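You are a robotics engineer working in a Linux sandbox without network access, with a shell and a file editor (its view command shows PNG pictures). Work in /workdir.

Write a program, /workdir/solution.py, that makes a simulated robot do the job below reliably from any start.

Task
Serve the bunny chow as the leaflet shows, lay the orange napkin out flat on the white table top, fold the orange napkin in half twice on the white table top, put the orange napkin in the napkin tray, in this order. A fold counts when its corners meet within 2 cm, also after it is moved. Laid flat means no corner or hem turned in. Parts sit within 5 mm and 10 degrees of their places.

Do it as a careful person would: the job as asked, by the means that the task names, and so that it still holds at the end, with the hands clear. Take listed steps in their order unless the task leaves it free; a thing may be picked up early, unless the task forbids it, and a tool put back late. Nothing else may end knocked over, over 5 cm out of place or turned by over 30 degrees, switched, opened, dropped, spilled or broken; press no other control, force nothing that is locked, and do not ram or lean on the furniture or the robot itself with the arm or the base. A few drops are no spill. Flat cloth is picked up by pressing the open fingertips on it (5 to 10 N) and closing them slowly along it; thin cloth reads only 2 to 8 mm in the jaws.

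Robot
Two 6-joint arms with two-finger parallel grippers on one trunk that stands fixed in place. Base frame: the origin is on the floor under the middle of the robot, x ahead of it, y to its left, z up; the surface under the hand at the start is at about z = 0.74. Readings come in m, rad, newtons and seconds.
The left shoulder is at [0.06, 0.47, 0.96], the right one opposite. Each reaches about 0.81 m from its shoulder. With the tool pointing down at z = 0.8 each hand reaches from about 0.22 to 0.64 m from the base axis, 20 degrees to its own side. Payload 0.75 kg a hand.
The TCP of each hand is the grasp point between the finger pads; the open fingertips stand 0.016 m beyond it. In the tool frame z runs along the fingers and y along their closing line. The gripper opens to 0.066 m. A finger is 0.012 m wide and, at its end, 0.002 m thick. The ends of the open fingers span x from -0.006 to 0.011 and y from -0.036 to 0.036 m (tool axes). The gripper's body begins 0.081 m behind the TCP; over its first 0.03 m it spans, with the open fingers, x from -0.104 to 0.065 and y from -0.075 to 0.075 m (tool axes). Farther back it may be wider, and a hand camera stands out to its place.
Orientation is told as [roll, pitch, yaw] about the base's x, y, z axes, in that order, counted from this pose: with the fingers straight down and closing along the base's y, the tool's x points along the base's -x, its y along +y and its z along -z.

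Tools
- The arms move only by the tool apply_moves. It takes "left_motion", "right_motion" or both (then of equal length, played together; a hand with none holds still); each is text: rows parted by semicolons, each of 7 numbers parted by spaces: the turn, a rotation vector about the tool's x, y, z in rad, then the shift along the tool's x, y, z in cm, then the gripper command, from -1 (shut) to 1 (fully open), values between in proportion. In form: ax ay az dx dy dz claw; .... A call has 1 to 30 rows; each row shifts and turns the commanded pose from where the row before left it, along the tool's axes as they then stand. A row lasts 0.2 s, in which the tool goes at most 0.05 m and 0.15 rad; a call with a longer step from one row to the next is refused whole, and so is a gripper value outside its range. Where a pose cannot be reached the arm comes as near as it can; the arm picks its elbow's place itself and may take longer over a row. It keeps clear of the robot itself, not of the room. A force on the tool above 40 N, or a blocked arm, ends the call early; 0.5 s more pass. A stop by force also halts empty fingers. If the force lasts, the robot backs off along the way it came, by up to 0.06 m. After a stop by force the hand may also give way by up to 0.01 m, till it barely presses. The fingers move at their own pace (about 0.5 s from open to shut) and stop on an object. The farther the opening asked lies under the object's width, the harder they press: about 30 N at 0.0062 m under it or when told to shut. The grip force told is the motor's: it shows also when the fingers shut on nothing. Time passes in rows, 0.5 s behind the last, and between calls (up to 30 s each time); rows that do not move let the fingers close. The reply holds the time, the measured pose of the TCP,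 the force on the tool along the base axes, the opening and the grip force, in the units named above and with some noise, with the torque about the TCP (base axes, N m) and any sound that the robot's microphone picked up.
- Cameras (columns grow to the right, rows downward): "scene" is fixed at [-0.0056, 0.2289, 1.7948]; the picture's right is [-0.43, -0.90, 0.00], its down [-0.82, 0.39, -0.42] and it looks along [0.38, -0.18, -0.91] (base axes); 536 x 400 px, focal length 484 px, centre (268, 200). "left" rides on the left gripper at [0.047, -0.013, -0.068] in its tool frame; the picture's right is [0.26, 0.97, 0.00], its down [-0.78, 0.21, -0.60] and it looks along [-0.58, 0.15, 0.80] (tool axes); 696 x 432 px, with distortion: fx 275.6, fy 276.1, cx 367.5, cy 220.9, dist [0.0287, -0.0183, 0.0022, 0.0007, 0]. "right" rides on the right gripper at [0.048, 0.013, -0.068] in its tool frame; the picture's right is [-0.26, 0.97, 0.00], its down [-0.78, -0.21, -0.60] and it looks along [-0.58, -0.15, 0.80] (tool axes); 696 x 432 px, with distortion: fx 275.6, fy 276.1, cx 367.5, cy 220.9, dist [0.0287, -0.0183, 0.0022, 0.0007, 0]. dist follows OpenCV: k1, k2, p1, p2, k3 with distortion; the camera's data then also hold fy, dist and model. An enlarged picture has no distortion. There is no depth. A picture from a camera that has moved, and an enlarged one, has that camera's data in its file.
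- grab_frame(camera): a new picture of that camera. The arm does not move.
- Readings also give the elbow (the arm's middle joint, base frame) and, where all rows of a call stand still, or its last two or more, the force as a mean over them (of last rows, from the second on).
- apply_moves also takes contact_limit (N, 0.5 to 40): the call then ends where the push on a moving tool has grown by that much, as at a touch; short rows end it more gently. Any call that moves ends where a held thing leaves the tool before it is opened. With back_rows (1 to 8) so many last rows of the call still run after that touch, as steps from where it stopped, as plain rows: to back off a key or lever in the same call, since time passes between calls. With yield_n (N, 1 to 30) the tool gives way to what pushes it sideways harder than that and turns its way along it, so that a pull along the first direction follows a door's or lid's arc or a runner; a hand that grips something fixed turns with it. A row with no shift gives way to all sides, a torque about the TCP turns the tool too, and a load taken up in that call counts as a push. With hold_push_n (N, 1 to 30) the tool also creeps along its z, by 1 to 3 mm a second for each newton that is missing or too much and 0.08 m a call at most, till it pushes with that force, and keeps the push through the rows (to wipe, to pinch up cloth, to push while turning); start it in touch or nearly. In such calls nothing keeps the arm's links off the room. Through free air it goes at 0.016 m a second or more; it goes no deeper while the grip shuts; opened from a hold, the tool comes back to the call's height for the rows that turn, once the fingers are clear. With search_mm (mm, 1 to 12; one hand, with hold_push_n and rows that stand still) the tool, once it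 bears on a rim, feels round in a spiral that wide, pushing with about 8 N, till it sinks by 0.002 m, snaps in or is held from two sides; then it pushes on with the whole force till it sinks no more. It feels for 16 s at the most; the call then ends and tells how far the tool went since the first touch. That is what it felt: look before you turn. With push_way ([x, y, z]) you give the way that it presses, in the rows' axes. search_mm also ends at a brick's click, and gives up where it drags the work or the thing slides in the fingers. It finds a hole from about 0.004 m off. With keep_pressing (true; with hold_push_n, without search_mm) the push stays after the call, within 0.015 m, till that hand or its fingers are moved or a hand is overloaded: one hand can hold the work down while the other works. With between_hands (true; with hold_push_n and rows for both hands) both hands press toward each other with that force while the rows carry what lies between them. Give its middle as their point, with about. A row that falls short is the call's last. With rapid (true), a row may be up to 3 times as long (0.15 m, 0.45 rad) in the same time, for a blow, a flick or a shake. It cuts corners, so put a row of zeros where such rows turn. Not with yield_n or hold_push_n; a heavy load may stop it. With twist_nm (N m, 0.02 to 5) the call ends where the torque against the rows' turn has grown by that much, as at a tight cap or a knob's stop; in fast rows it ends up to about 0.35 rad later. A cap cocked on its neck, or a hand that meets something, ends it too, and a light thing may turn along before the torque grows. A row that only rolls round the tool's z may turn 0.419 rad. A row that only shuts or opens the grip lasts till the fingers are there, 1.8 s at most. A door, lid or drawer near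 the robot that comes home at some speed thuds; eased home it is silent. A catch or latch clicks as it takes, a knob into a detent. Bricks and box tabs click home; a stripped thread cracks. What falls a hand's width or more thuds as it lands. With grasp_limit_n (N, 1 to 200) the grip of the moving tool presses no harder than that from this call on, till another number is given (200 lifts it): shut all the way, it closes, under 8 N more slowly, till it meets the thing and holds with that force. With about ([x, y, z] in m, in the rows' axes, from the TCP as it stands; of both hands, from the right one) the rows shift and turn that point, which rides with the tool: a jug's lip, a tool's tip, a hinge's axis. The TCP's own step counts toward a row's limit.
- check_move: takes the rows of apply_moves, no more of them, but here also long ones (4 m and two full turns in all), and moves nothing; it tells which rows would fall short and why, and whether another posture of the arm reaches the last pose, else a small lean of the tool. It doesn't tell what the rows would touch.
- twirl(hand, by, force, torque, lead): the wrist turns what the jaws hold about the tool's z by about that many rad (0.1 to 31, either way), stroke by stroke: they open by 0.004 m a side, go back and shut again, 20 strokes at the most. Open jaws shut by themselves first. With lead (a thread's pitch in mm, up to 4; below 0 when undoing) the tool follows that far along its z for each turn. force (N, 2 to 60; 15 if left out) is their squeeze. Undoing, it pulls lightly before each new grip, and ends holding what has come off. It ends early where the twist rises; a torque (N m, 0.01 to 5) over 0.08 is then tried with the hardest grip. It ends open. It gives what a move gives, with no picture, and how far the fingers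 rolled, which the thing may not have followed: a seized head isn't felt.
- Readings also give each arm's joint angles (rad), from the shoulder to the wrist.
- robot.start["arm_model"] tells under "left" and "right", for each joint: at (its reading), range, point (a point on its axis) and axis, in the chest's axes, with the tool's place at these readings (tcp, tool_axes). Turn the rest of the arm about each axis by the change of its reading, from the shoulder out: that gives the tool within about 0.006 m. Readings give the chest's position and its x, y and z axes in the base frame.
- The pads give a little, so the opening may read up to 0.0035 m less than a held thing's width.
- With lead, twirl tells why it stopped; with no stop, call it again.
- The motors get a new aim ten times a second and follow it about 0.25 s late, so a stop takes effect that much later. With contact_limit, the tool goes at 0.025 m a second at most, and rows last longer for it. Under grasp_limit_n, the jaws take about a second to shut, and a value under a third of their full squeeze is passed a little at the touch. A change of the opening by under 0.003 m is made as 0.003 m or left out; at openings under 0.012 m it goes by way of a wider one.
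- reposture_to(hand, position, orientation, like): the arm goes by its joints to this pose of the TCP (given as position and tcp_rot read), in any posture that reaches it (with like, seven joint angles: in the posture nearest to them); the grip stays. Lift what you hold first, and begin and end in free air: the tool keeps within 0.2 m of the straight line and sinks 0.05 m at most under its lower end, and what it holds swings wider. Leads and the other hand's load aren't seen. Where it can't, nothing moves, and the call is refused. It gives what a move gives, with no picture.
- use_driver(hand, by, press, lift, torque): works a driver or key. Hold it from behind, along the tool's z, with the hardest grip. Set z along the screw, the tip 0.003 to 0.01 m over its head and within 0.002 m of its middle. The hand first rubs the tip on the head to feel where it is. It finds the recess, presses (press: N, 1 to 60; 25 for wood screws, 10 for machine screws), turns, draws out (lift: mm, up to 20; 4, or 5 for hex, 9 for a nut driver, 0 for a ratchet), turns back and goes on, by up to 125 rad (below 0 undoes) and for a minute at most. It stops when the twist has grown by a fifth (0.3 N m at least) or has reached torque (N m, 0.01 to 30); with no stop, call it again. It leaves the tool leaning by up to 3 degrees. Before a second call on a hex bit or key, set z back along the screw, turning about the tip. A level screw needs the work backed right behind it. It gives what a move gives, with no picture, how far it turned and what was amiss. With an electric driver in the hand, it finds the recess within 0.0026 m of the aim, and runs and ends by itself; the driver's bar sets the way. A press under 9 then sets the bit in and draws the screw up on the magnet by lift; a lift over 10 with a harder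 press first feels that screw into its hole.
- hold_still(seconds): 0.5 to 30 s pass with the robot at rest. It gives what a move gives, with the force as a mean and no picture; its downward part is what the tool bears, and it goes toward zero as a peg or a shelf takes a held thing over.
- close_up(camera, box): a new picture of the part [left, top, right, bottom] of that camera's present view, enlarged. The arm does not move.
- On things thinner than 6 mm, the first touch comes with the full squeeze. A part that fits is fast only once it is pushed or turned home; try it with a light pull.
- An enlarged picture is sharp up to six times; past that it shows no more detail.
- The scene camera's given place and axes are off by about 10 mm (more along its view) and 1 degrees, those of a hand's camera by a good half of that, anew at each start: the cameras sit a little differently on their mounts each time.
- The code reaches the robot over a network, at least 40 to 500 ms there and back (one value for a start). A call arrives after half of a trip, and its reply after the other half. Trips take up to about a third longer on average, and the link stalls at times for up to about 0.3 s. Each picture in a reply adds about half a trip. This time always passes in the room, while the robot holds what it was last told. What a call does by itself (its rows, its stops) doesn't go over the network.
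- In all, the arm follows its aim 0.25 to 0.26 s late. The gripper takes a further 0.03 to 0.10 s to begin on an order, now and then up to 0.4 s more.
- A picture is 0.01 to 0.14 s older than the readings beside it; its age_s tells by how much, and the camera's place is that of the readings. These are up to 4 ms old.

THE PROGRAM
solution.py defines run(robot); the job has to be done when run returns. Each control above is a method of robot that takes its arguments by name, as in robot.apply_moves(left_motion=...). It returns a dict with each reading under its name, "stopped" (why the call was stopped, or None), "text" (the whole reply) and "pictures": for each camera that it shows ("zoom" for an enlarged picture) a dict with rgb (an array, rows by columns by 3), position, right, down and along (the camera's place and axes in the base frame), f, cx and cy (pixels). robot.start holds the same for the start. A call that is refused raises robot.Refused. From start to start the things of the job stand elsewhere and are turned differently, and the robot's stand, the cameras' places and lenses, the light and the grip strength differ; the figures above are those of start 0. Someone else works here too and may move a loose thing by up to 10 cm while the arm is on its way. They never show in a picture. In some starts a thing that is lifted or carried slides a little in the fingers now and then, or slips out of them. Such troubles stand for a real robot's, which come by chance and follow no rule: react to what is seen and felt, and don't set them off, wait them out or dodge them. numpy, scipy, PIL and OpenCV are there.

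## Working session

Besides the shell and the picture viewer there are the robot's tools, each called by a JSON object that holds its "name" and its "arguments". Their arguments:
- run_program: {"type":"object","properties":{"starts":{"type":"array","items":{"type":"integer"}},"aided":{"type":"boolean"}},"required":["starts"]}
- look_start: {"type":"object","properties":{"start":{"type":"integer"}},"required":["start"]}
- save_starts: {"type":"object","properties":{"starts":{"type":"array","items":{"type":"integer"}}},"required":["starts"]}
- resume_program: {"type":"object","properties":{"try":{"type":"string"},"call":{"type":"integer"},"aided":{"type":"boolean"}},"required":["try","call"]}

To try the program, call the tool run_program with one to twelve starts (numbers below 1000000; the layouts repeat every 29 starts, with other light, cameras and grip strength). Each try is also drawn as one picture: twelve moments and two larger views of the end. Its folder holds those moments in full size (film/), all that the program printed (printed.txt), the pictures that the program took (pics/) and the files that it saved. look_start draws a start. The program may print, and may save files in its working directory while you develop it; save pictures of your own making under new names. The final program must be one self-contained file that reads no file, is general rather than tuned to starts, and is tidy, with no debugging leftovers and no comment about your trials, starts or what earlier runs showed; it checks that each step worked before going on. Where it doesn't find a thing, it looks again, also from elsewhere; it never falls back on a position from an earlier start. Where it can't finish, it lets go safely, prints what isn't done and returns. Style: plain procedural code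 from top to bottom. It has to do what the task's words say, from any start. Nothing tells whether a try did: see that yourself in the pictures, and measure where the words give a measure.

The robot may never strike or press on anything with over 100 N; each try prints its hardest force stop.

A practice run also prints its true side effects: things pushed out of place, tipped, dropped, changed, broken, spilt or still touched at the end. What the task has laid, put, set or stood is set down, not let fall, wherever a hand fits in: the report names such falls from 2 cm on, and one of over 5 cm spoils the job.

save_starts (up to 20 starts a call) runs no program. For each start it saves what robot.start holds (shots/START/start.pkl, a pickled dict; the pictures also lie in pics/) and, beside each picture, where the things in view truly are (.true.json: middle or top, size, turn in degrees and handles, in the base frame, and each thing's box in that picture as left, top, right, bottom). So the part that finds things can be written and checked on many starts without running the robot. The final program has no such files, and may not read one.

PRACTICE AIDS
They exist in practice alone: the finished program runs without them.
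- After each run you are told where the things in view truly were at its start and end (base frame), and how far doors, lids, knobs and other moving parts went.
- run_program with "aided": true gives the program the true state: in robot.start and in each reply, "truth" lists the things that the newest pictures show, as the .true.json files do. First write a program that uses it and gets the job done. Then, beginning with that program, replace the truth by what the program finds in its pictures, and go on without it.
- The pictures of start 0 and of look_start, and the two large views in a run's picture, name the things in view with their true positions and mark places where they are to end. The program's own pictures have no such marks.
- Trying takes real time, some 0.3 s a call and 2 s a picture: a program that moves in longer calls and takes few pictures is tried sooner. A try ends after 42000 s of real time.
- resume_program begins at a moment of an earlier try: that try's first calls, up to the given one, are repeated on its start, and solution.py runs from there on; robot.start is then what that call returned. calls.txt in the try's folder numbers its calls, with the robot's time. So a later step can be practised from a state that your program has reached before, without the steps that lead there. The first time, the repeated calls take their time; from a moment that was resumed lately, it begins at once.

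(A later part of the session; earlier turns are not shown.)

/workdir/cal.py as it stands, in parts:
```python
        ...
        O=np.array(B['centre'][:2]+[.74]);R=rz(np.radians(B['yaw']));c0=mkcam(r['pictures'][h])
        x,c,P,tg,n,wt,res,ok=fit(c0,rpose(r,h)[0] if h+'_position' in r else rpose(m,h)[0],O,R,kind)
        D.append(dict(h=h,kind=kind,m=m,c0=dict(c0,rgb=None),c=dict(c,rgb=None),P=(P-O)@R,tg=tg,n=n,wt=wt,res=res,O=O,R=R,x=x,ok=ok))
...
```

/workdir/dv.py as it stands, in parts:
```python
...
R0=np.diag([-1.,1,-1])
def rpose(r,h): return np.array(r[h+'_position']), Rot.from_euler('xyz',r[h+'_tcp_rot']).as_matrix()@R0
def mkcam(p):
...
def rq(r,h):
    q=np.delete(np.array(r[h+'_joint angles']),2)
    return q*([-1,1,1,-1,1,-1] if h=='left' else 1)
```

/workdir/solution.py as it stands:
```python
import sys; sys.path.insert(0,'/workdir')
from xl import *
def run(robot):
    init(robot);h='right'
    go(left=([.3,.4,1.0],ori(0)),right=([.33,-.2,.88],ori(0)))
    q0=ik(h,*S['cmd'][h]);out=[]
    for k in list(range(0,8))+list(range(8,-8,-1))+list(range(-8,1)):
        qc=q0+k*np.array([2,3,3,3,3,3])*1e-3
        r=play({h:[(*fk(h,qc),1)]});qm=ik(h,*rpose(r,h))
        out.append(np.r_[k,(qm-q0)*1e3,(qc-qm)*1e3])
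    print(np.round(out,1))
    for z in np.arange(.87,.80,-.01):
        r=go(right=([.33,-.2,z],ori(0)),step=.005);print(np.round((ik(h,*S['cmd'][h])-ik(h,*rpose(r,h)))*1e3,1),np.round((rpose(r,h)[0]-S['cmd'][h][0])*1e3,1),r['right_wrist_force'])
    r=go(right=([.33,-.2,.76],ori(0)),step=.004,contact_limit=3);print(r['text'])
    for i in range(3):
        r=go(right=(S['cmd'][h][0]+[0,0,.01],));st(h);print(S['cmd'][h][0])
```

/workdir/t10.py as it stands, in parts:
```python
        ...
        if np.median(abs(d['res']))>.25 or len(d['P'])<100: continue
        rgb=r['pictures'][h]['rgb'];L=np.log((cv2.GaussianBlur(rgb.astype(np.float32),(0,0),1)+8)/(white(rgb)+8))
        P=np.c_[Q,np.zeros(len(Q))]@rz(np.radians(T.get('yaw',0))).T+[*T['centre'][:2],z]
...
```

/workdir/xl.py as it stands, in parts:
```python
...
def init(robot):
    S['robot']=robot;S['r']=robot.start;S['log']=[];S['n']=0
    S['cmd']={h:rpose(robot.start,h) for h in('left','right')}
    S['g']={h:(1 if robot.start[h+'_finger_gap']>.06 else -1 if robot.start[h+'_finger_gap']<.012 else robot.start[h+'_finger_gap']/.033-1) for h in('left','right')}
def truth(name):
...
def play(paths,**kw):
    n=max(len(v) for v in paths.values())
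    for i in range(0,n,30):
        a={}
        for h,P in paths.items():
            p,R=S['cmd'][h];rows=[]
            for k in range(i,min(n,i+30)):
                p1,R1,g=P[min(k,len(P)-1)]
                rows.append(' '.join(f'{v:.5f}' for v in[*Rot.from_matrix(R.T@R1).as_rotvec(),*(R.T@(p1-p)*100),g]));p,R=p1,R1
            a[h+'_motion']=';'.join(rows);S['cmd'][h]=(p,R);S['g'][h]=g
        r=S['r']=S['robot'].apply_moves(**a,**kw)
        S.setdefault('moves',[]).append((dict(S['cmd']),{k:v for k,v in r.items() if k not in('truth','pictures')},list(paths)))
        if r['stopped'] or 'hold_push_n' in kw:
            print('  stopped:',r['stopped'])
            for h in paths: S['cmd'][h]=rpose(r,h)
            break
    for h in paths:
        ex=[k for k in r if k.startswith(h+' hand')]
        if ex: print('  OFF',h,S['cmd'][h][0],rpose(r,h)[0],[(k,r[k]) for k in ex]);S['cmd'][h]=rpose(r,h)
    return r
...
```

```bash
mkdir -p /workdir/src; cd /workdir; cat > src/p1_arms.py <<'E'
"""Serve the bunny chow, spread the napkin, fold it twice and put it in its tray.

Lengths are in metres, angles in radians.  A pose of a hand is
[x, y, z, roll, pitch, yaw], with x, y, z the point between its fingertips.
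"""
import cv2
import numpy as np
from scipy import ndimage
from scipy.optimize import least_squares
from scipy.spatial.transform import Rotation

HANDS = ("left", "right")
SIDE = {"left": 1.0, "right": -1.0}
TABLE = 0.74
OPENING = 0.066
TIP = np.array([0.0035, 0.0, 0.016])
DOWN = np.diag([-1.0, 1.0, -1.0])
FLANGE = np.array([[0.0, 0.0, 1.0], [0.0, 1.0, 0.0], [-1.0, 0.0, 0.0]])
UPPER_ARM, ELBOW_BEND, FOREARM, WRIST = np.hypot(0.3, 0.06), np.arctan2(0.06, 0.3), 0.3, 0.2
JOINT_LOW = np.array([-2.9, -1.7, 0.2, -2.0, 0.22, -2.9])
JOINT_HIGH = np.array([2.9, 1.15, 2.95, 2.0, 2.1, 2.9])
# The least lead that overcomes each joint's friction, forward and backward.
LEAD_UP = np.array([0.0015, 0.005, 0.002, -1.0, -1.0, -1.0])
LEAD_DOWN = np.array([-0.0015, -0.009, -0.005, 1.0, 1.0, 1.0])

JOB = {}     # the robot, its last reply and the steps that are done
ARM = {}     # for each hand: its calibration and what it was last told
PLACE = {}   # for each thing: [x, y, yaw], as last seen


# ---------------------------------------------------------------- geometry

def turn(axis, angle):
    """Rotation matrices about the x (0), y (1) or z (2) axis."""
    angle = np.asarray(angle, float)
    i, j = (axis + 1) % 3, (axis + 2) % 3
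    m = np.zeros(angle.shape + (3, 3))
    m[..., axis, axis] = 1.0
    m[..., i, i] = m[..., j, j] = np.cos(angle)
    m[..., j, i] = np.sin(angle)
    m[..., i, j] = -np.sin(angle)
    return m


def spin(vector):
    return Rotation.from_rotvec(vector).as_matrix()


def spin_of(matrix):
    return Rotation.from_matrix(matrix).as_rotvec()


def wrap(angle, period=2 * np.pi):
    return (angle + period / 2) % period - period / 2


def length(v):
    return np.linalg.norm(v, axis=-1)


def unit(v):
    return v / np.maximum(length(v), 1e-9)[..., None]


def heading(v):
    return np.arctan2(v[..., 1], v[..., 0])


def way(angle):
    return np.stack([np.cos(angle), np.sin(angle)], -1)


def at_height(xy, z):
    xy = np.asarray(xy, float)[..., :2]
    return np.concatenate([xy, np.broadcast_to(z, xy.shape[:-1])[..., None]], -1)


def attitude(pose):
    """The tool's axes (as columns) at these poses."""
    return turn(2, pose[..., 5]) @ turn(1, pose[..., 4]) @ turn(0, pose[..., 3]) @ DOWN


def make_pose(hand, point, axes):
    """The pose with this point and these axes, its yaw on the turn the wrist can take."""
    pose = np.r_[point, Rotation.from_matrix(axes @ DOWN).as_euler("xyz")]
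    outward = bearing(hand, point)
    pose[5] = outward + wrap(pose[5] - outward)
    return pose


def raised(pose, by):
    return pose + np.array([0, 0, by, 0, 0, 0])


def other(hand):
    return "right" if hand == "left" else "left"


# ---------------------------------------------------------------- arms

def bearing(hand, point):
    return heading(np.asarray(point)[..., :2] - ARM[hand]["shoulder"][:2])


def forward(hand, q):
    """TCP and tool axes for these joint angles."""
    waist = turn(2, q[..., 0])
    upper = waist @ turn(1, q[..., 1] + ELBOW_BEND)
    fore = waist @ turn(1, q[..., 1] + q[..., 2] - np.pi / 2)
    axes = fore @ turn(0, q[..., 3]) @ turn(1, q[..., 4]) @ turn(0, q[..., 5]) @ FLANGE
    tcp = UPPER_ARM * upper[..., 2] + FOREARM * fore[..., 0] + WRIST * axes[..., 2]
    return ARM[hand]["shoulder"] + tcp, axes


def inverse(hand, tcp, axes):
    """Joint angles, elbow up; a pose beyond reach gives a nearly stretched arm."""
    w = tcp - WRIST * axes[..., 2] - ARM[hand]["shoulder"]
    span = np.minimum(length(w), UPPER_ARM + FOREARM - 1e-4)
    rise = np.arctan2(length(w[..., :2]), w[..., 2])
    upper = rise - np.arccos((UPPER_ARM ** 2 + span ** 2 - FOREARM ** 2) / (2 * UPPER_ARM * span))
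    fore = np.arctan2(UPPER_ARM * np.cos(upper) - span * np.cos(rise),
                      span * np.sin(rise) - UPPER_ARM * np.sin(upper))
    m = np.swapaxes(turn(2, heading(w)) @ turn(1, fore), -1, -2) @ axes @ FLANGE.T
    return np.stack([heading(w), upper - ELBOW_BEND, fore - upper + ELBOW_BEND + np.pi / 2,
                     np.arctan2(m[..., 1, 0], -m[..., 2, 0]), np.arccos(np.clip(m[..., 0, 0], -1, 1)),
                     np.arctan2(m[..., 0, 1], m[..., 0, 2])], -1)


def joints_for(hand, pose):
    """The joint readings at which the fingertips truly are at this pose."""
    fault, axes = ARM[hand]["fault"], attitude(pose)
    return inverse(hand, pose[..., :3] - axes @ TIP - fault[6:9], axes) - fault[:6]


def true_tool(hand, q, fault):
    """True TCP and axes at these readings.  A fault holds the six joint offsets,
    the shift of the arm's foot, and the shift and turn of the hand's camera."""
    tcp, axes = forward(hand, q + fault[:6])
    return tcp + fault[6:9], axes


def reachable(hand, pose):
    q = joints_for(hand, pose)
    bend = q[..., 2] + ARM[hand]["fault"][2]
    return ((q > JOINT_LOW) & (q < JOINT_HIGH)).all(-1) & (bend > 0.34)


def read_tool(hand, reply):
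    angles = np.r_[0.0, 0.0, 0.0, reply[hand + "_tcp_rot"]]
    return np.array(reply[hand + "_position"], float), attitude(angles)


def read_joints(hand):
    return inverse(hand, *read_tool(hand, JOB["reply"]))


def where(hand):
    """The pose at which the fingertips are now."""
    tcp, axes = true_tool(hand, read_joints(hand), ARM[hand]["fault"])
    return make_pose(hand, tcp + axes @ TIP, axes)


def gap(hand):
    return JOB["reply"][hand + "_finger_gap"]


def begin(robot):
    for state in (JOB, ARM, PLACE):
        state.clear()
    JOB.update(robot=robot, reply=robot.start, done=[])
    for hand in HANDS:
        tcp, axes = read_tool(hand, robot.start)
        picture = robot.start["pictures"][hand]
        shoulder = np.add(robot.start["chest position"], robot.start["arm_model"][hand]["point"][1])
        ARM[hand] = dict(shoulder=shoulder, fault=np.zeros(15), lead=np.zeros(6), aim=(tcp, axes),
                         opening=gap(hand), white=None, drifted=False,
                         mount=(axes.T @ (picture["position"] - tcp), axes.T @ camera_axes(picture)))
        ARM[hand]["goal"] = where(hand)


def play(paths, **options):
    """Run rows of [pose, opening] for one or both hands.  True if nothing stopped them."""
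    count = max(len(path) for path in paths.values())
    for first in range(0, count, 30):
        motions, aims = {}, {}
        for hand, path in paths.items():
            arm = ARM[hand]
            part = np.asarray(path)[np.minimum(np.arange(first, min(first + 30, count)), len(path) - 1)]
            aims[hand] = [arm["aim"], *zip(*forward(hand, joints_for(hand, part[:, :6]) + arm["lead"]))]
            rows = [np.r_[spin_of(a.T @ b), a.T @ (q - p) * 100, np.clip(2 * opening / OPENING - 1, -1, 1)]
                    for (p, a), (q, b), opening in zip(aims[hand], aims[hand][1:], part[:, 6])]
            motions[hand + "_motion"] = ";".join(" ".join("%.5f" % v for v in row) for row in rows)
            arm["goal"], arm["opening"] = part[-1, :6], part[-1, 6]
        reply = JOB["reply"] = JOB["robot"].apply_moves(**motions, **options)
        for hand in paths:
            arm = ARM[hand]
            arm["aim"] = aims[hand][-1]
            if reply["stopped"] or "hold_push_n" in options or any(k.startswith(hand + " hand") for k in reply):
                arm.update(aim=read_tool(hand, reply), goal=where(hand), lead=np.zeros(6), drifted=True)
        if reply["stopped"]:
            return False
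    return True


def line(start, end, count, opening):
    """Rows from one pose to another that set off and arrive gently."""
    s = np.arange(1, count + 1) / count
    s = 0.5 * s + 0.25 * (1 - np.cos(np.pi * s))
    return np.c_[start + s[:, None] * (end - start), np.full(count, opening)]


def glide(routes, pace=0.03, opening=None, fine=False, **options):
    """Take the hands together through their lists of poses, by pace per row.
    A fine move keeps the lead that was learnt against the joints' friction."""
    routes = {hand: np.vstack([ARM[hand]["goal"], route]) for hand, route in routes.items()}
    paths = {hand: [] for hand in routes}
    for leg in range(max(len(route) for route in routes.values()) - 1):
        ends = {hand: route[np.minimum([leg, leg + 1], len(route) - 1)] for hand, route in routes.items()}
        count = max(max(length(b[:3] - a[:3]) / pace, length(b[3:] - a[3:]) / min(0.1, 5 * pace))
                    for a, b in ends.values())
        for hand, (a, b) in ends.items():
            width = ARM[hand]["opening"] if opening is None else opening
            paths[hand].extend(line(a, b, int(count) + 1, width))
    if not fine:
        for hand in routes:
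            ARM[hand]["lead"] = np.zeros(6)
    return play(paths, **options)


def learn_lead(hand):
    """Let the command run ahead of each joint by as much as that joint trails it."""
    arm, q = ARM[hand], read_joints(hand)
    miss = joints_for(hand, arm["goal"]) - q
    lag = arm["lead"] + miss
    lead = np.where(miss > 0.0015, np.maximum(lag, LEAD_UP), np.where(miss < -0.0015, np.minimum(lag, LEAD_DOWN), lag))
    arm["lead"] = np.clip(lead, -0.06, 0.06)


def trim(hands, sideways=0.001, upward=0.002, tries=4):
    """Correct these hands until their fingertips are at their goals."""
    for _ in range(tries):
        misses = {hand: where(hand) - ARM[hand]["goal"] for hand in hands}
        astray = [hand for hand, miss in misses.items()
                  if length(miss[:2]) > sideways or abs(miss[2]) > upward or length(wrap(miss[3:])) > 0.015]
        if not astray:
            return
        for hand in astray:
            learn_lead(hand)
        glide({hand: ARM[hand]["goal"] for hand in astray}, fine=True)


def renew_aim(hand):
    """After a touch the commanded pose is known only roughly: set it anew, in free air."""
    arm = ARM[hand]
    if arm["drifted"]:
        tcp, axes = arm["aim"]
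        try:
            JOB["reply"] = JOB["robot"].reposture_to(
                hand=hand, position=tcp.tolist(), like=JOB["reply"][hand + "_joint angles"],
                orientation=Rotation.from_matrix(axes @ DOWN).as_euler("xyz").tolist())
            arm["drifted"] = False
        except JOB["robot"].Refused:
            pass


def set_opening(hands, opening, rows=1, **options):
    """Move the fingers to this opening in so many rows, with the hands still."""
    steps = np.arange(1, rows + 1) / rows
    return play({hand: [np.r_[ARM[hand]["goal"], gap(hand) + s * (opening - gap(hand))] for s in steps]
                 for hand in hands}, **options)


def rest_pose(hand):
    return np.array([0.3, 0.46 * SIDE[hand], 1.0, 0.0, 0.0, 0.0])
E
cat > src/p2_sight.py <<'E'


# ---------------------------------------------------------------- pictures

def camera_axes(picture):
    u, _, v = np.linalg.svd(np.array([picture["right"], picture["down"], picture["along"]], float).T)
    return u @ v


def camera_at(hand, tcp, axes, fault):
    """Place and axes of a hand's camera when its tool is here."""
    offset, mounted = ARM[hand]["mount"]
    return tcp + axes @ (offset + fault[9:12]), axes @ spin(fault[12:15]) @ mounted


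def project(view, points):
    local = (points - view["eye"]) @ view["axes"]
    return local[..., :2] / np.maximum(local[..., 2:], 1e-4) * view["focal"] + view["centre"]


def ground_point(view, pixels, z):
    """Where the rays through these pixels meet the level z."""
    ray = at_height((np.asarray(pixels, float) - view["centre"]) / view["focal"], 1.0) @ view["axes"].T
    return view["eye"] + ray * (z - view["eye"][2]) / np.minimum(ray[..., 2:], -1e-3)


def sample(image, pixels, outside=np.nan):
    pixels = np.clip(pixels, -9, 9999).astype(np.float32)
    return cv2.remap(image, pixels[..., 0], pixels[..., 1], cv2.INTER_LINEAR, borderValue=(outside,) * 3)


def finger_points(opening, sign, back):
    """The four corners of a finger's cross-section, so far behind its end (tool frame)."""
    inner, outer = opening / 2 + 0.092 * back, opening / 2 + 0.0017 + 0.407 * back
    near, far, z = 0.0085 + 0.204 * back, -0.0014 - 0.352 * back, TIP[2] - back
    return np.array([[near, sign * outer, z], [near, sign * inner, z], [far, sign * inner, z], [far, sign * outer, z]])


def place_view(view):
    """Work out where a picture was taken from, and which part of it the fingers leave free."""
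    hand, fault = view["hand"], ARM[view["hand"]]["fault"]
    tcp, axes = true_tool(hand, view["joints"], fault)
    view["eye"], view["axes"] = camera_at(hand, tcp, axes, fault)
    view["tool"] = (tcp + axes @ TIP, axes)
    free = view["inside"].copy()
    for sign in (-1, 1):
        wedge = np.vstack([finger_points(view["gap"], sign, back) for back in (0.0, 0.07)])
        root = np.vstack([finger_points(view["gap"], sign, back) for back in (0.033, 0.07)])
        root = np.vstack([root, finger_points(view["gap"] + 0.03, sign, 0.047), finger_points(view["gap"] + 0.05, sign, 0.06)])
        for points in (wedge, root):
            outline = cv2.convexHull(np.clip(project(view, tcp + points @ axes.T), -3000, 3000).astype(np.int32))
            cv2.fillConvexPoly(free, outline, 0)
    view["free"] = cv2.erode(free, np.ones((7, 7), np.uint8)) > 0
    return view


def table_colour(rgb, cast):
    """The colour of the white table in this picture; cast is its hue, if that is known."""
    pixels = cv2.blur(rgb, (5, 5))[::4, ::4].reshape(-1, 3) + 1.0
    if cast is not None:
        grey = np.ptp(np.log(pixels / cast), axis=1) < 0.07
        pixels = pixels[grey] if grey.mean() > 0.1 else pixels
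    colour = np.median(pixels[pixels[:, 2] >= np.percentile(pixels[:, 2], 75)], 0)
    return colour if cast is None else cast / cast[1] * colour[1]


def make_view(hand, picture):
    """A hand camera's picture, freed of distortion and measured against the table's colour.
    'tone' holds brightness, redness and yellowness as differences, 'hue' as log ratios."""
    focal = np.array([picture["f"], picture.get("fy", picture["f"])], float)
    centre = np.array([picture["cx"], picture["cy"]], float)
    matrix = np.array([[focal[0], 0, centre[0]], [0, focal[1], centre[1]], [0, 0, 1]])
    dist = np.array(picture.get("dist", np.zeros(5)), float)
    rgb = cv2.undistort(picture["rgb"], matrix, dist)
    inside = (cv2.undistort(np.full(rgb.shape[:2], 255, np.uint8), matrix, dist) == 255).astype(np.uint8)
    white = table_colour(rgb, ARM[hand]["white"])
    level = (cv2.GaussianBlur(rgb.astype(np.float32), (0, 0), 0.7) / white).astype(np.float32)
    mix = np.array([[0, 1, 0], [1, -1, 0], [0, 1, -1]], np.float32)
    offset, mounted = ARM[hand]["mount"]
    axes = camera_axes(picture) @ mounted.T
    return place_view(dict(hand=hand, rgb=rgb, inside=inside, focal=focal, centre=centre, gap=gap(hand), white=white,
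                           tone=cv2.transform(level, mix), hue=cv2.transform(np.log(level + 0.045), mix),
                           joints=inverse(hand, picture["position"] - axes @ offset, axes)))


def look(hand):
    return make_view(hand, JOB["robot"].grab_frame(camera=hand)["pictures"][hand])


def between(value, low, high, soft):
    return np.clip(np.minimum(value - low, high - value) / soft + 0.5, 0, 1)


def likeness(view, stuff):
    """From 0 to 1: how much each pixel looks like this stuff; NaN where the fingers are."""
    light, red, yellow = np.moveaxis(view["hue"], -1, 0)
    if stuff == "table":
        like = between(np.hypot(red, yellow), -1, 0.055, 0.04) * between(light, -0.9, 9, 0.3)
    elif stuff == "dark wood":
        like = between(red, 0.07, 0.36, 0.06) * between(yellow - red, -0.25, 0.03, 0.06) * between(light, -9, -0.35, 0.2)
    elif stuff == "pale wood":
        like = between(red, 0.09, 0.29, 0.05) * between(yellow - red, 0.07, 0.33, 0.06) * between(light, -1.1, 9, 0.2)
    elif stuff == "bread":
        like = between(red, 0.012, 0.1, 0.025) * between(yellow, 0.075, 0.25, 0.04) * between(light, -0.7, 9, 0.2)
    elif stuff == "orange":
        like = between(red, 0.28, 9, 0.1) * between(yellow, 0.3, 9, 0.1) * between(light, -1.3, 9, 0.2)
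    elif stuff == "chutney":
        like = between(red, 0.15, 9, 0.1) * between(red - yellow, 0.1, 9, 0.1) * between(light, -9, -0.9, 0.3)
    else:
        like = between(red, -0.09, -0.008, 0.016) * between(yellow, 0.04, 0.2, 0.03) * between(light, -0.7, 9, 0.2)
    return np.where(view["free"], like, np.nan).astype(np.float32)


def grid(low, high, step):
    """Points of a level grid: rows run along x, columns along y."""
    return np.stack(np.meshgrid(*(np.arange(a, b, step) for a, b in zip(low, high)), indexing="ij"), -1)


def from_above(views, images, points):
    """The mean of what the pictures show at these points; NaN where none shows them."""
    total = weight = 0.0
    for view, image in zip(views, images):
        seen = sample(image, project(view, points))
        steep = (unit(view["eye"] - points)[..., 2] ** 4) * ~np.isnan(seen) * ~behind_leaflet(view["eye"], points)
        total, weight = total + np.nan_to_num(seen) * steep, weight + steep
    return np.where(weight > 0.02, total / np.maximum(weight, 1e-9), np.nan).astype(np.float32)


# ---------------------------------------------------------------- the things' shapes

def rounded(half_x, half_y, radius, centre=(0.0, 0.0)):
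    """A rectangle with round corners, anticlockwise; a circle where all three sizes agree."""
    angles = (np.arange(4)[:, None] + np.linspace(0, 1, 7)) * np.pi / 2
    corners = np.array([[1, 1], [-1, 1], [-1, -1], [1, -1]]) * [half_x - radius, half_y - radius]
    points = (corners[:, None] + radius * way(angles)).reshape(-1, 2) + centre
    return points[length(points - np.roll(points, 1, 0)) > 1e-6]


def circle(radius, centre=(0.0, 0.0)):
    return rounded(radius, radius, radius, centre)


def edge_points(loop, contrast, step):
    """Rows of [point, direction, contrast] along a closed anticlockwise loop in space.
    The contrast weighs how brightness, redness and yellowness differ inside from outside."""
    ends = np.vstack([loop, loop[:1]])
    run = np.r_[0, np.cumsum(length(np.diff(ends, axis=0)))]
    along = np.arange(step / 2, run[-1], step)
    piece = np.searchsorted(run, along) - 1
    direction = unit(ends[piece + 1] - ends[piece])
    points = ends[piece] + direction * (along - run[piece])[:, None]
    return np.c_[points, direction, np.tile(contrast, (len(along), 1))]


def as_seen(eye, points, z=0.0):
    """Where these points appear on the level z."""
    return eye[:2] + (points[:, :2] - eye[:2]) * ((eye[2] - z) / np.maximum(eye[2] - points[:, 2:3], 1e-3))


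def silhouette(eye, *rings):
    """The outline of the convex body spanned by these (loop, height) rings."""
    points = np.vstack([at_height(loop, z) for loop, z in rings])
    return points[cv2.convexHull(as_seen(eye, points).astype(np.float32), returnPoints=False)[:, 0]]


def depth_in(loop, points):
    """How far these level points lie inside a loop; below 0 outside."""
    loop = (np.asarray(loop)[:, :2] * 1000).astype(np.float32)
    return np.array([cv2.pointPolygonTest(loop, (1000.0 * x, 1000.0 * y), True) for x, y in points]) / 1000


BOARD_TOP = 0.016
SPOON_SLOT = np.array([(-0.0177, -0.063), (0.0515, -0.063), (0.0515, -0.0726), (0.097, -0.0726),
                       (0.097, -0.0394), (0.0515, -0.0394), (0.0515, -0.049), (-0.0177, -0.049)])
# The leaflet's steps in their order, with each part's place on the board.
SEATS = {"loaf": (-0.064, 0.0), "plug": (-0.064, 0.0), "chutney": (0.076, 0.05), "carrot": (0.012, 0.05),
         "raita": (0.044, -0.004), "spoon": (0.0397, -0.056)}
DISHES = ("chutney", "carrot", "raita")
FOOTPRINT = {"board": rounded(0.112, 0.083, 0.01), "tray": rounded(0.098, 0.098, 0.012),
             "loaf": rounded(0.029, 0.038, 0.004), "plug": rounded(0.02, 0.028, 0.005),
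             **{dish: circle(0.0225) for dish in DISHES}}


def edges_of(name, eye):
    """The edges of a thing that show from this eye, in the thing's frame (origin under its middle)."""
    if name == "board":
        hollows = [rounded(0.0302, 0.0392, 0.0001, SEATS["loaf"]), SPOON_SLOT] + [circle(0.0202, SEATS[d]) for d in DISHES]
        return np.vstack([edge_points(silhouette(eye, (FOOTPRINT[name], 0.0), (FOOTPRINT[name], BOARD_TOP)), (-4, 0, 0), 0.004)]
                         + [edge_points(at_height(loop, BOARD_TOP), (-10, 0, 0), 0.004) for loop in hollows])
    if name == "tray":
        return edge_points(silhouette(eye, (FOOTPRINT[name] * 0.985, 0.002), (FOOTPRINT[name], 0.0266)), (0, 0, 7), 0.005)


# ---------------------------------------------------------------- fitting shapes to pictures

def find_edges(view, tone, points, directions, contrasts, reach):
    """Search across each expected edge.  Gives the pixel found, the edge's normal and its strength."""
    pixels = project(view, points)
    along = unit(project(view, points + 0.001 * directions) - pixels)
    normal = np.c_[-along[:, 1], along[:, 0]]
    steps = np.arange(-reach - 1.5, reach + 1.6, 0.5)
    probes = pixels[:, None] + normal[:, None] * steps[:, None]
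    profile = sum(sample(tone, probes + side * along[:, None]) for side in (-1.2, 0.0, 1.2)) / 3
    profile = (profile * contrasts[:, None]).sum(-1)
    drop, steps = profile[:, :-4] - profile[:, 4:], steps[2:-2]
    shown = ~np.isnan(drop[:, len(steps) // 2])
    drop = np.nan_to_num(drop)
    peak = (drop[:, 1:-1] >= drop[:, :-2]) & (drop[:, 1:-1] >= drop[:, 2:])
    best = (peak * np.sqrt(np.clip(drop[:, 1:-1], 0, 2)) * (1 - 0.5 * (steps[1:-1] / reach) ** 2)).argmax(1) + 1
    before, top, after = (drop[np.arange(len(best)), best + k] for k in (-1, 0, 1))
    offset = steps[best] + np.clip(0.25 * (before - after) / np.minimum(before - 2 * top + after, -1e-6), -0.5, 0.5)
    strength = np.where((top > 0.25) & (top >= before) & (top >= after), np.minimum(top, 1.0), 0.0)
    return pixels + normal * offset[:, None], normal, strength * shown, shown


def fit_shape(view, shape, origin, axes, spread, reaches=(8, 4, 2, 2), free=None):
    """Shift and turn a shape (a function of the eye, giving edge rows) onto a picture.
    The spread says how far it may go along and about its own axes.  Gives its origin and axes,
    the share of its visible edges that were met, their number, and the fit's information."""
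    tone = np.where((view["free"] if free is None else free)[..., None], view["tone"], np.nan).astype(np.float32)
    prior, moved = np.diag(1 / np.square(spread)), np.zeros(6)
    for reach in reaches:
        edges = shape(axes.T @ (view["eye"] - origin))
        found, normal, strength, shown = find_edges(view, tone, origin + edges[:, :3] @ axes.T,
                                                    edges[:, 3:6] @ axes.T, edges[:, 6:], reach)
        for _ in range(4):
            points = origin + edges[:, :3] @ axes.T
            local = (points - view["eye"]) @ view["axes"]
            depth = np.maximum(local[:, 2:], 0.01)
            pull = normal * view["focal"] / depth
            pull = np.c_[pull, -(pull * local[:, :2] / depth).sum(1)] @ view["axes"].T @ axes
            jacobian = np.c_[pull, np.cross(edges[:, :3], pull)]
            miss = ((found - project(view, points)) * normal).sum(1) * shown
            scale = max(0.5, reach / 4)
            weight = strength / (1 + (miss / scale) ** 2) / scale ** 2 / 4
            information = jacobian.T @ (jacobian * weight[:, None])
            step = np.linalg.solve(information + prior, jacobian.T @ (weight * miss) - prior @ moved)
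            origin, axes, moved = origin + axes @ step[:3], axes @ spin(step[3:]), moved + step
    met = int(((strength > 0) & (np.abs(miss) < 1.0)).sum())
    return dict(origin=origin, axes=axes, share=met / max(shown.sum(), 1), met=met, information=information)


def fit_thing(view, name, origin, axes, spread, **options):
    return fit_shape(view, lambda eye: edges_of(name, eye), origin, axes, spread, **options)


def lying_at(place):
    return at_height(place, TABLE), turn(2, place[2])


def place_of(fit):
    return np.r_[fit["origin"][:2], heading(fit["axes"][:, 0])]


# For each thing, its patches of colour: (stuff, height, loop, the stuff around it or None, width of that margin).
PATCHES = {"board": [("dark wood", BOARD_TOP, FOOTPRINT["board"], "table", 0.025)],
           "tray": [("pale wood", 0.02, FOOTPRINT["tray"], "table", 0.025)]}


def spot(views, name, low, high):
    """The place in this area where the pictures look most like the thing, and a score up to 1."""
    size = length(FOOTPRINT[name]).max()
    step = 0.004 if size > 0.1 else 0.002
    half = int((size + 0.03) / step)
    points = grid(np.asarray(low) - half * step, np.asarray(high) + half * step, step)
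    layers = []
    for stuff, z, loop, around, width in PATCHES[name]:
        inner, outer = (from_above(views, [likeness(view, s) for view in views], at_height(points, TABLE + z))
                        for s in (stuff, around or stuff))
        layers.append((np.nan_to_num(inner, nan=0.3), np.nan_to_num(outer if around else 1 - outer, nan=0.5), loop, width))
    best = (-1.0, None)
    period = {"spoon": 2 * np.pi, "tray": np.pi / 2}.get(name, 0.1 if name in DISHES else np.pi)
    for yaw in np.arange(0, period, 0.1):
        score = 1.0
        for inner, outer, loop, width in layers:
            mask = np.zeros((2 * half + 1,) * 2, np.uint8)
            cv2.fillPoly(mask, [np.round(((loop @ turn(2, yaw)[:2, :2].T)[:, ::-1] / step + half) * 16).astype(np.int32)], 1, shift=4)
            away = cv2.distanceTransform(1 - mask, cv2.DIST_L2, 3) * step
            for image, kernel in ((inner, mask), (outer, (away > step) & (away < width))):
                score = score * cv2.matchTemplate(image, (kernel / kernel.sum()).astype(np.float32), cv2.TM_CCORR)
        row, column = np.unravel_index(score.argmax(), score.shape)
        if score[row, column] > best[0]:
            best = (float(score[row, column]), np.r_[points[row + half, column + half], yaw])
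    return best[1], best[0]


def behind_leaflet(eye, points):
    return np.zeros(points.shape[:-1], bool)
E
cat > src/p3_survey.py <<'E'


# ---------------------------------------------------------------- calibration

FAULT_SPREAD = np.r_[0.02, 0.012, 0.012, 0.05, 0.04, 0.06, 0.008, 0.008, 0.008, [0.012] * 3, [0.01] * 3]
LOOSE = np.array([0.03, 0.03, 0.02, 0.1, 0.1, 0.15])


def finger_edges():
    rows = []
    for sign in (-1, 1):
        end, near, far = (finger_points(OPENING, sign, back) for back in (0.0, 0.03, 0.045))
        for a, b, count in ((near[0], end[0], 14), (end[1], end[2], 7), (end[2], far[2], 14)):
            points = a + np.linspace(0.15, 0.85, count)[:, None] * (b - a)
            rows.append(np.c_[points, np.tile(np.r_[sign * unit(b - a), -4, 0, 0], (count, 1))])
    return np.vstack(rows)


def sighting(view, name, fit, floor):
    """A fit, kept as the shape's pose in the camera's frame with a matrix that weighs errors in it."""
    spread = np.linalg.inv(fit["information"] + np.diag(1 / LOOSE ** 2)) + np.diag(np.square(floor))
    return dict(hand=view["hand"], joints=view["joints"], name=name, weigh=np.linalg.inv(np.linalg.cholesky(spread)),
                origin=view["axes"].T @ (fit["origin"] - view["eye"]), axes=view["axes"].T @ fit["axes"])


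def sight_fingers(hand, views):
    """Find the open fingers, which stay dark in all pictures; they show where the camera truly sits."""
    tone = np.zeros_like(views[0]["tone"])
    tone[..., 0] = np.minimum(np.max([view["tone"][..., 0] for view in views], 0), 0.7)
    view = dict(views[0], tone=tone, eye=ARM[hand]["mount"][0], axes=ARM[hand]["mount"][1])
    edges, shifts = finger_edges(), np.arange(-0.03, 0.0301, 0.002)
    shifts = np.stack(np.meshgrid(shifts, shifts, shifts), -1).reshape(-1, 1, 3)
    pixels = project(view, edges[:, :3] + shifts)
    across = 4 * unit(project(view, edges[:, :3] + 0.001 * edges[:, 3:6] + shifts) - pixels)[..., ::-1] * [-1, 1]
    light = cv2.GaussianBlur(tone[..., 0], (0, 0), 2.5)
    score = (sample(light, pixels + across, 0.3) - sample(light, pixels - across, 0.3)).mean(1)
    fit = fit_shape(view, lambda eye: edges, shifts[score.argmax(), 0], np.eye(3), [0.01] * 3 + [0.012] * 3,
                    free=view["inside"] > 0)
    return sighting(view, "fingers", fit, [0.0001] * 3 + [0.004, 0.004, 0.002]) if fit["share"] > 0.7 else None


def calibrate(sightings):
    """Find both arms' faults, with the places of the board and the tray, from all sightings.
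    Gives each sighting's remaining error."""
    names = sorted({s["name"] for s in sightings} - {"fingers"})

    def errors(x):
        rows = []
        for s in sightings:
            fault = x[:15] if s["hand"] == "left" else x[15:30]
            if s["name"] == "fingers":
                tool = origin, axes = np.zeros(3), np.eye(3)
            else:
                tool = true_tool(s["hand"], s["joints"], fault)
                origin, axes = lying_at(x[30:].reshape(-1, 3)[names.index(s["name"])])
            eye, camera = camera_at(s["hand"], *tool, fault)
            rows.append(s["weigh"] @ np.r_[axes.T @ (eye + camera @ s["origin"] - origin), spin_of(axes.T @ camera @ s["axes"])])
        return np.array(rows)

    def cost(x):
        rows = errors(x)
        return np.r_[(rows / (1 + (rows ** 2).sum(1, keepdims=True) / 25) ** 0.25).ravel(), x[:30] / np.tile(FAULT_SPREAD, 2)]

    start = np.concatenate([ARM[hand]["fault"] for hand in HANDS] + [PLACE[name] for name in names])
    x = least_squares(cost, start, x_scale=0.01, max_nfev=20, ftol=1e-4).x
    for hand, fault in zip(HANDS, (x[:15], x[15:30])):
        aimed = joints_for(hand, ARM[hand]["goal"])
        ARM[hand]["fault"] = fault
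        tcp, axes = true_tool(hand, aimed, fault)
        ARM[hand]["goal"] = make_pose(hand, tcp + axes @ TIP, axes)
    PLACE.update(zip(names, x[30:].reshape(-1, 3)))
    return length(errors(x))


def sight_thing(view, name):
    """Measure the board or the tray in one picture, near where it is thought to lie."""
    guess, score = spot([view], name, PLACE[name][:2] - 0.04, PLACE[name][:2] + 0.04)
    guess[2] = PLACE[name][2] + wrap(guess[2] - PLACE[name][2], np.pi if name == "board" else np.pi / 2)
    fit = max((fit_thing(view, name, *lying_at(place), LOOSE, reaches=(16, 10, 6, 3, 2, 2)) for place in (PLACE[name], guess)),
              key=lambda fit: fit["met"])
    if fit["met"] < (130 if name == "board" else 90) or fit["share"] < 0.55:
        return []
    return [sighting(view, name, fit, [0.0003] * 3 + [0.002] * 3 if name == "board" else [0.001] * 3 + [0.006] * 3)]


def aim_camera(hand, target, distance, angles):
    """Poses with these angles that show the target in the free part of the hand's picture."""
    poses = np.c_[np.zeros((len(angles), 3)), angles]
    axes = attitude(poses)
    offset, mounted = camera_at(hand, np.zeros(3), np.eye(3), ARM[hand]["fault"])
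    ray = mounted @ unit(np.array([0.0, -0.42, 1.0]))
    poses[:, :3] = target - axes @ (offset + distance * ray - TIP)
    return poses


def calibration_poses(hand, name, count):
    """Poses as unlike each other as may be, all of which show this thing."""
    target = at_height(PLACE[name], TABLE)
    angles = np.stack(np.meshgrid([-0.35, 0, 0.35], np.arange(-0.7, 0.6, 0.2),
                                  bearing(hand, target) + np.arange(-1.8, 1.9, 0.45)), -1).reshape(-1, 3)
    poses = np.vstack([aim_camera(hand, target, distance, angles) for distance in (0.26, 0.33)])
    poses = poses[reachable(hand, poses) & (poses[:, 2] > 0.9) & (poses[:, 0] > 0.22) & (poses[:, 0] < 0.44)]
    joints = joints_for(hand, poses) * [2, 2, 2, 1, 1, 0.6]
    chosen = [int(np.abs(poses[:, 3:5]).sum(1).argmin())] if len(poses) else []
    while 0 < len(chosen) < min(count, len(poses)):
        chosen.append(int(length(joints[:, None] - joints[chosen]).min(1).argmax()))
    return list(poses[chosen][np.argsort(poses[chosen, 5])])


def overview_poses(hand, shift=0.0):
    side = SIDE[hand]
    return [np.array([x, side * y + shift, z, 0.0, pitch, -0.26 * side])
            for x, y, z, pitch in ((0.28, 0.3, 1.06, 0.15), (0.39, 0.22, 1.06, 0.05), (0.46, 0.32, 1.06, -0.15))]


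def overview(hands, shift=0.0):
    """Pictures of the whole table from high up."""
    views = []
    for step in range(3):
        glide({hand: overview_poses(hand, shift * SIDE[hand])[step] for hand in hands}, opening=OPENING)
        views += [look(hand) for hand in hands]
    return views


def survey():
    """Look over the table and calibrate both arms on the fingers, the board and the tray."""
    views = overview(HANDS)
    for hand in HANDS:
        ARM[hand]["white"] = np.median([view["white"] for view in views if view["hand"] == hand], 0)
    sightings = [sight_fingers(hand, [view for view in views if view["hand"] == hand]) for hand in HANDS]
    calibrate(sightings)
    views = [place_view(view) for view in views]
    for hand, name in (("right", "board"), ("left", "tray")):
        own = [view for view in views if view["hand"] == hand]
        PLACE[name], score = spot(own, name, (0.15, -0.7), (0.6, 0.8))
        print(name, PLACE[name], score)
        if name == "board":
            turned = [PLACE[name] + [0, 0, half] for half in (0, np.pi)]
            PLACE[name] = max(turned, key=lambda place: sum(
                fit_thing(view, name, *lying_at(place), LOOSE, reaches=(10, 6, 3, 2))["met"] for view in own))
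        for view in own:
            sightings += sight_thing(view, name)
    print(calibrate(sightings).round(1))
    for plan in ({"right": ("board", 6), "left": ("tray", 4)}, {"left": ("board", 3)}):
        poses = {hand: calibration_poses(hand, *plan[hand]) if hand in plan else [rest_pose(hand)] for hand in HANDS}
        for step in range(max(len(p) for p in poses.values())):
            glide({hand: poses[hand][step] for hand in HANDS if step < len(poses[hand])})
            for hand in plan:
                if step < len(poses[hand]):
                    views.append(look(hand))
                    sightings += sight_thing(views[-1], plan[hand][0])
        print(calibrate(sightings).round(1))
    return [place_view(view) for view in views]
E
cat > dev_hooks.py <<'E'


# ---- development hooks
import pickle as _pk, time as _time, copy as _copy
np.set_printoptions(precision=4, suppress=True, linewidth=170)
_LOG = []
_mv = make_view
def make_view(hand, picture):
    v = _mv(hand, picture)
    _LOG.append(dict(hand=hand, picture=picture, reply={k: x for k, x in JOB['reply'].items() if k != 'pictures'}, arm=_copy.deepcopy(ARM), place=_copy.deepcopy(PLACE), tag=JOB.get('tag')))
    v['n'] = len(_LOG) - 1
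    return v
def truth(name):
    for t in JOB['reply'].get('truth', []) + JOB['robot'].start.get('truth', []):
        if name in t['name'] and 'centre' in t: return t
def dump():
    _pk.dump(dict(log=_LOG, arm=ARM, place=PLACE, start=JOB['robot'].start, job={k: v for k, v in JOB.items() if k not in ('robot', 'reply')}), open('log.pkl', 'wb'))
E
cat > build.sh <<'E'
#!/bin/bash
# build.sh [experiment file]: concatenates the sources into solution.py
cd /workdir
if [ -n "$1" ]; then cat src/p*.py dev_hooks.py "$@" > solution.py; else cat src/p*.py > solution.py; fi
cat src/p*.py > lib.py; python3 -m py_compile solution.py
E
chmod +x build.sh
cat > e1.py <<'E'
def run(robot):
    t=_time.time();begin(robot)
    try:
        views=survey()
        for n in('board','tray'): print(n,PLACE[n][:2],np.degrees(PLACE[n][2]),truth(n)['centre'],truth(n)['yaw'])
        for h in HANDS: f=ARM[h]['fault'];print(h,np.degrees(f[:6]).round(1),(f[6:12]*1e3).round(1),np.degrees(f[12:]).round(1))
        print('real',_time.time()-t)
    finally: dump()
E
./build.sh e1.py
```

```text
(no output)
```

{"name": "run_program", "arguments": {"starts": [15,17], "aided": true}}

```text
start 15: the program ran to its end; ended at 56 s after 32 calls; force stops 0; side effects: none; picture: runs/009_start15/film.png
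truly, at the start (base frame, m): serving board middle [0.242, -0.133, 0.748], turned -95.0 degrees; curry-filled loaf middle [0.384, -0.33, 0.77], turned 20.0 degrees; bread plug middle [0.472, -0.054, 0.752], turned 124.0 degrees; sambal spoon middle [0.485, -0.126, 0.746], turned -9.0 degrees; carrot sambal dish middle [0.313, 0.066, 0.756], turned -69.0 degrees; chutney dish middle [0.495, -0.273, 0.756], turned -47.0 degrees; raita dish middle [0.248, -0.334, 0.756], turned -85.0 degrees; orange napkin middle [0.367, 0.181, 0.759], its own corners [[0.347, 0.209, 0.74], [0.293, 0.14, 0.757], [0.372, 0.046, 0.741], [0.456, 0.261, 0.741]], 32% lying open; white table top top [0.456, 0.09, 0.74], turned -90.0 degrees; tray top [0.355, 0.514, 0.745], turned -108.0 degrees; napkin tray middle [0.355, 0.514, 0.754], turned -108.0 degrees; leaflet middle [0.669, -0.075, 0.873], turned -89.0 degrees
truly, at the end (base frame, m): serving board middle [0.242, -0.133, 0.748], turned -95.0 degrees; curry-filled loaf middle [0.384, -0.33, 0.77], turned 20.0 degrees; bread plug middle [0.472, -0.054, 0.752], turned 124.0 degrees; sambal spoon middle [0.485, -0.126, 0.746], turned -9.0 degrees; carrot sambal dish middle [0.313, 0.066, 0.756], turned -69.0 degrees; chutney dish middle [0.495, -0.273, 0.756], turned -47.0 degrees; raita dish middle [0.248, -0.334, 0.756], turned -85.0 degrees; orange napkin middle [0.367, 0.181, 0.759], its own corners [[0.347, 0.209, 0.74], [0.293, 0.14, 0.757], [0.372, 0.046, 0.741], [0.456, 0.261, 0.741]], 32% lying open; white table top top [0.456, 0.09, 0.74], turned -90.0 degrees; tray top [0.355, 0.514, 0.745], turned -108.0 degrees; leaflet middle [0.669, -0.075, 0.873], turned -89.0 degrees
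board [ 0.242 -0.172  1.6  ] 0.6492040157318115
tray [0.346 0.528 1.2  ] 0.747972846031189
[0.5 0.3 0.2 0.7]
[2.3 2.7 1.3 4.6 1.8 3.1 1.8 2.7 2.4 7.2 2.6 2.1 3.  2.8]
[1.6 2.7 1.3 5.3 1.8 7.3 1.8 5.5 2.4 6.6 2.6 3.3 3.  2.8 3.7 1.8 2. ]
board [ 0.251  -0.1304] 265.5596520663842 [0.242, -0.133, 0.748] -95.0
tray [0.3534 0.5143] 71.57627700149281 [0.355, 0.514, 0.754] -108.0
left [ 0.8 -1.3  0.8  0.  -1.6  0.6] [ -0.2   0.4 -10.1   0.5   0.7  -8.1] [ 0.4 -0.1  0.1]
right [-0.9 -0.4 -0.1  2.8 -2.2  2.4] [  0.2  -0.4  -0.4  16.4   8.  -19.2] [-0.4 -0.5 -0.1]
real 37.15136790275574

start 17: the program ran to its end; ended at 48 s after 32 calls; force stops 0; side effects: none; picture: runs/009_start17/film.png
truly, at the start (base frame, m): serving board middle [0.361, -0.017, 0.748], turned 90.0 degrees; curry-filled loaf middle [0.445, -0.208, 0.77], turned 52.0 degrees; bread plug middle [0.318, -0.29, 0.752], turned -1.0 degrees; sambal spoon middle [0.532, -0.007, 0.746], turned 149.0 degrees; carrot sambal dish middle [0.295, -0.205, 0.756], turned 80.0 degrees; chutney dish middle [0.512, -0.327, 0.756], turned -153.0 degrees; raita dish middle [0.363, -0.391, 0.756], turned -60.0 degrees; orange napkin middle [0.511, 0.235, 0.759], its own corners [[0.482, 0.253, 0.741], [0.525, 0.139, 0.752], [0.536, 0.112, 0.741], [0.575, 0.315, 0.741]], 28% lying open; white table top top [0.556, 0.09, 0.74], turned -90.0 degrees; tray top [0.432, 0.474, 0.745], turned -102.0 degrees; napkin tray middle [0.432, 0.474, 0.754], turned -102.0 degrees; leaflet middle [0.734, -0.087, 0.873], turned -95.0 degrees
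truly, at the end (base frame, m): serving board middle [0.361, -0.017, 0.748], turned 90.0 degrees; curry-filled loaf middle [0.445, -0.208, 0.77], turned 52.0 degrees; bread plug middle [0.318, -0.29, 0.752], turned -1.0 degrees; sambal spoon middle [0.532, -0.007, 0.746], turned 149.0 degrees; carrot sambal dish middle [0.295, -0.205, 0.756], turned 80.0 degrees; chutney dish middle [0.512, -0.327, 0.756], turned -153.0 degrees; raita dish middle [0.363, -0.391, 0.756], turned -60.0 degrees; orange napkin middle [0.511, 0.235, 0.759], its own corners [[0.482, 0.253, 0.741], [0.525, 0.139, 0.752], [0.536, 0.112, 0.741], [0.575, 0.315, 0.741]], 28% lying open; white table top top [0.556, 0.09, 0.74], turned -90.0 degrees; tray top [0.432, 0.474, 0.745], turned -102.0 degrees
board [0.354 0.02  1.6  ] 0.8088803291320801
tray [0.422 0.488 1.4  ] 0.693508505821228
[0.4 0.2 0.8 0.7 3.  3.1]
[ 1.6  2.   1.1  2.5  4.3  5.   4.8  2.2  3.   4.4  2.7  1.7  5.4  2.1 14. ]
[ 2.   2.1  1.1  2.5  8.   9.7  4.8  2.2  3.9  4.4  6.2  1.7  7.8  2.1 14.   1.5  3.6  7.5]
board [ 0.3576 -0.0216] 89.06811327814827 [0.361, -0.017, 0.748] 90.0
tray [0.4278 0.4617] 77.16568710714131 [0.432, 0.474, 0.754] -102.0
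left [-0.2 -1.5  0.7 -1.5 -0.3  4.1] [ 0.7  0.  -7.3  0.8  1.3  3.1] [ 1.1 -0.5 -0. ]
right [ 0.4  0.3  0.  -3.7  2.4  1.2] [-0.7 -0.   0.9  6.5  1.9 -7.7] [ 0.1 -0.8 -0.3]
real 34.003618240356445
```

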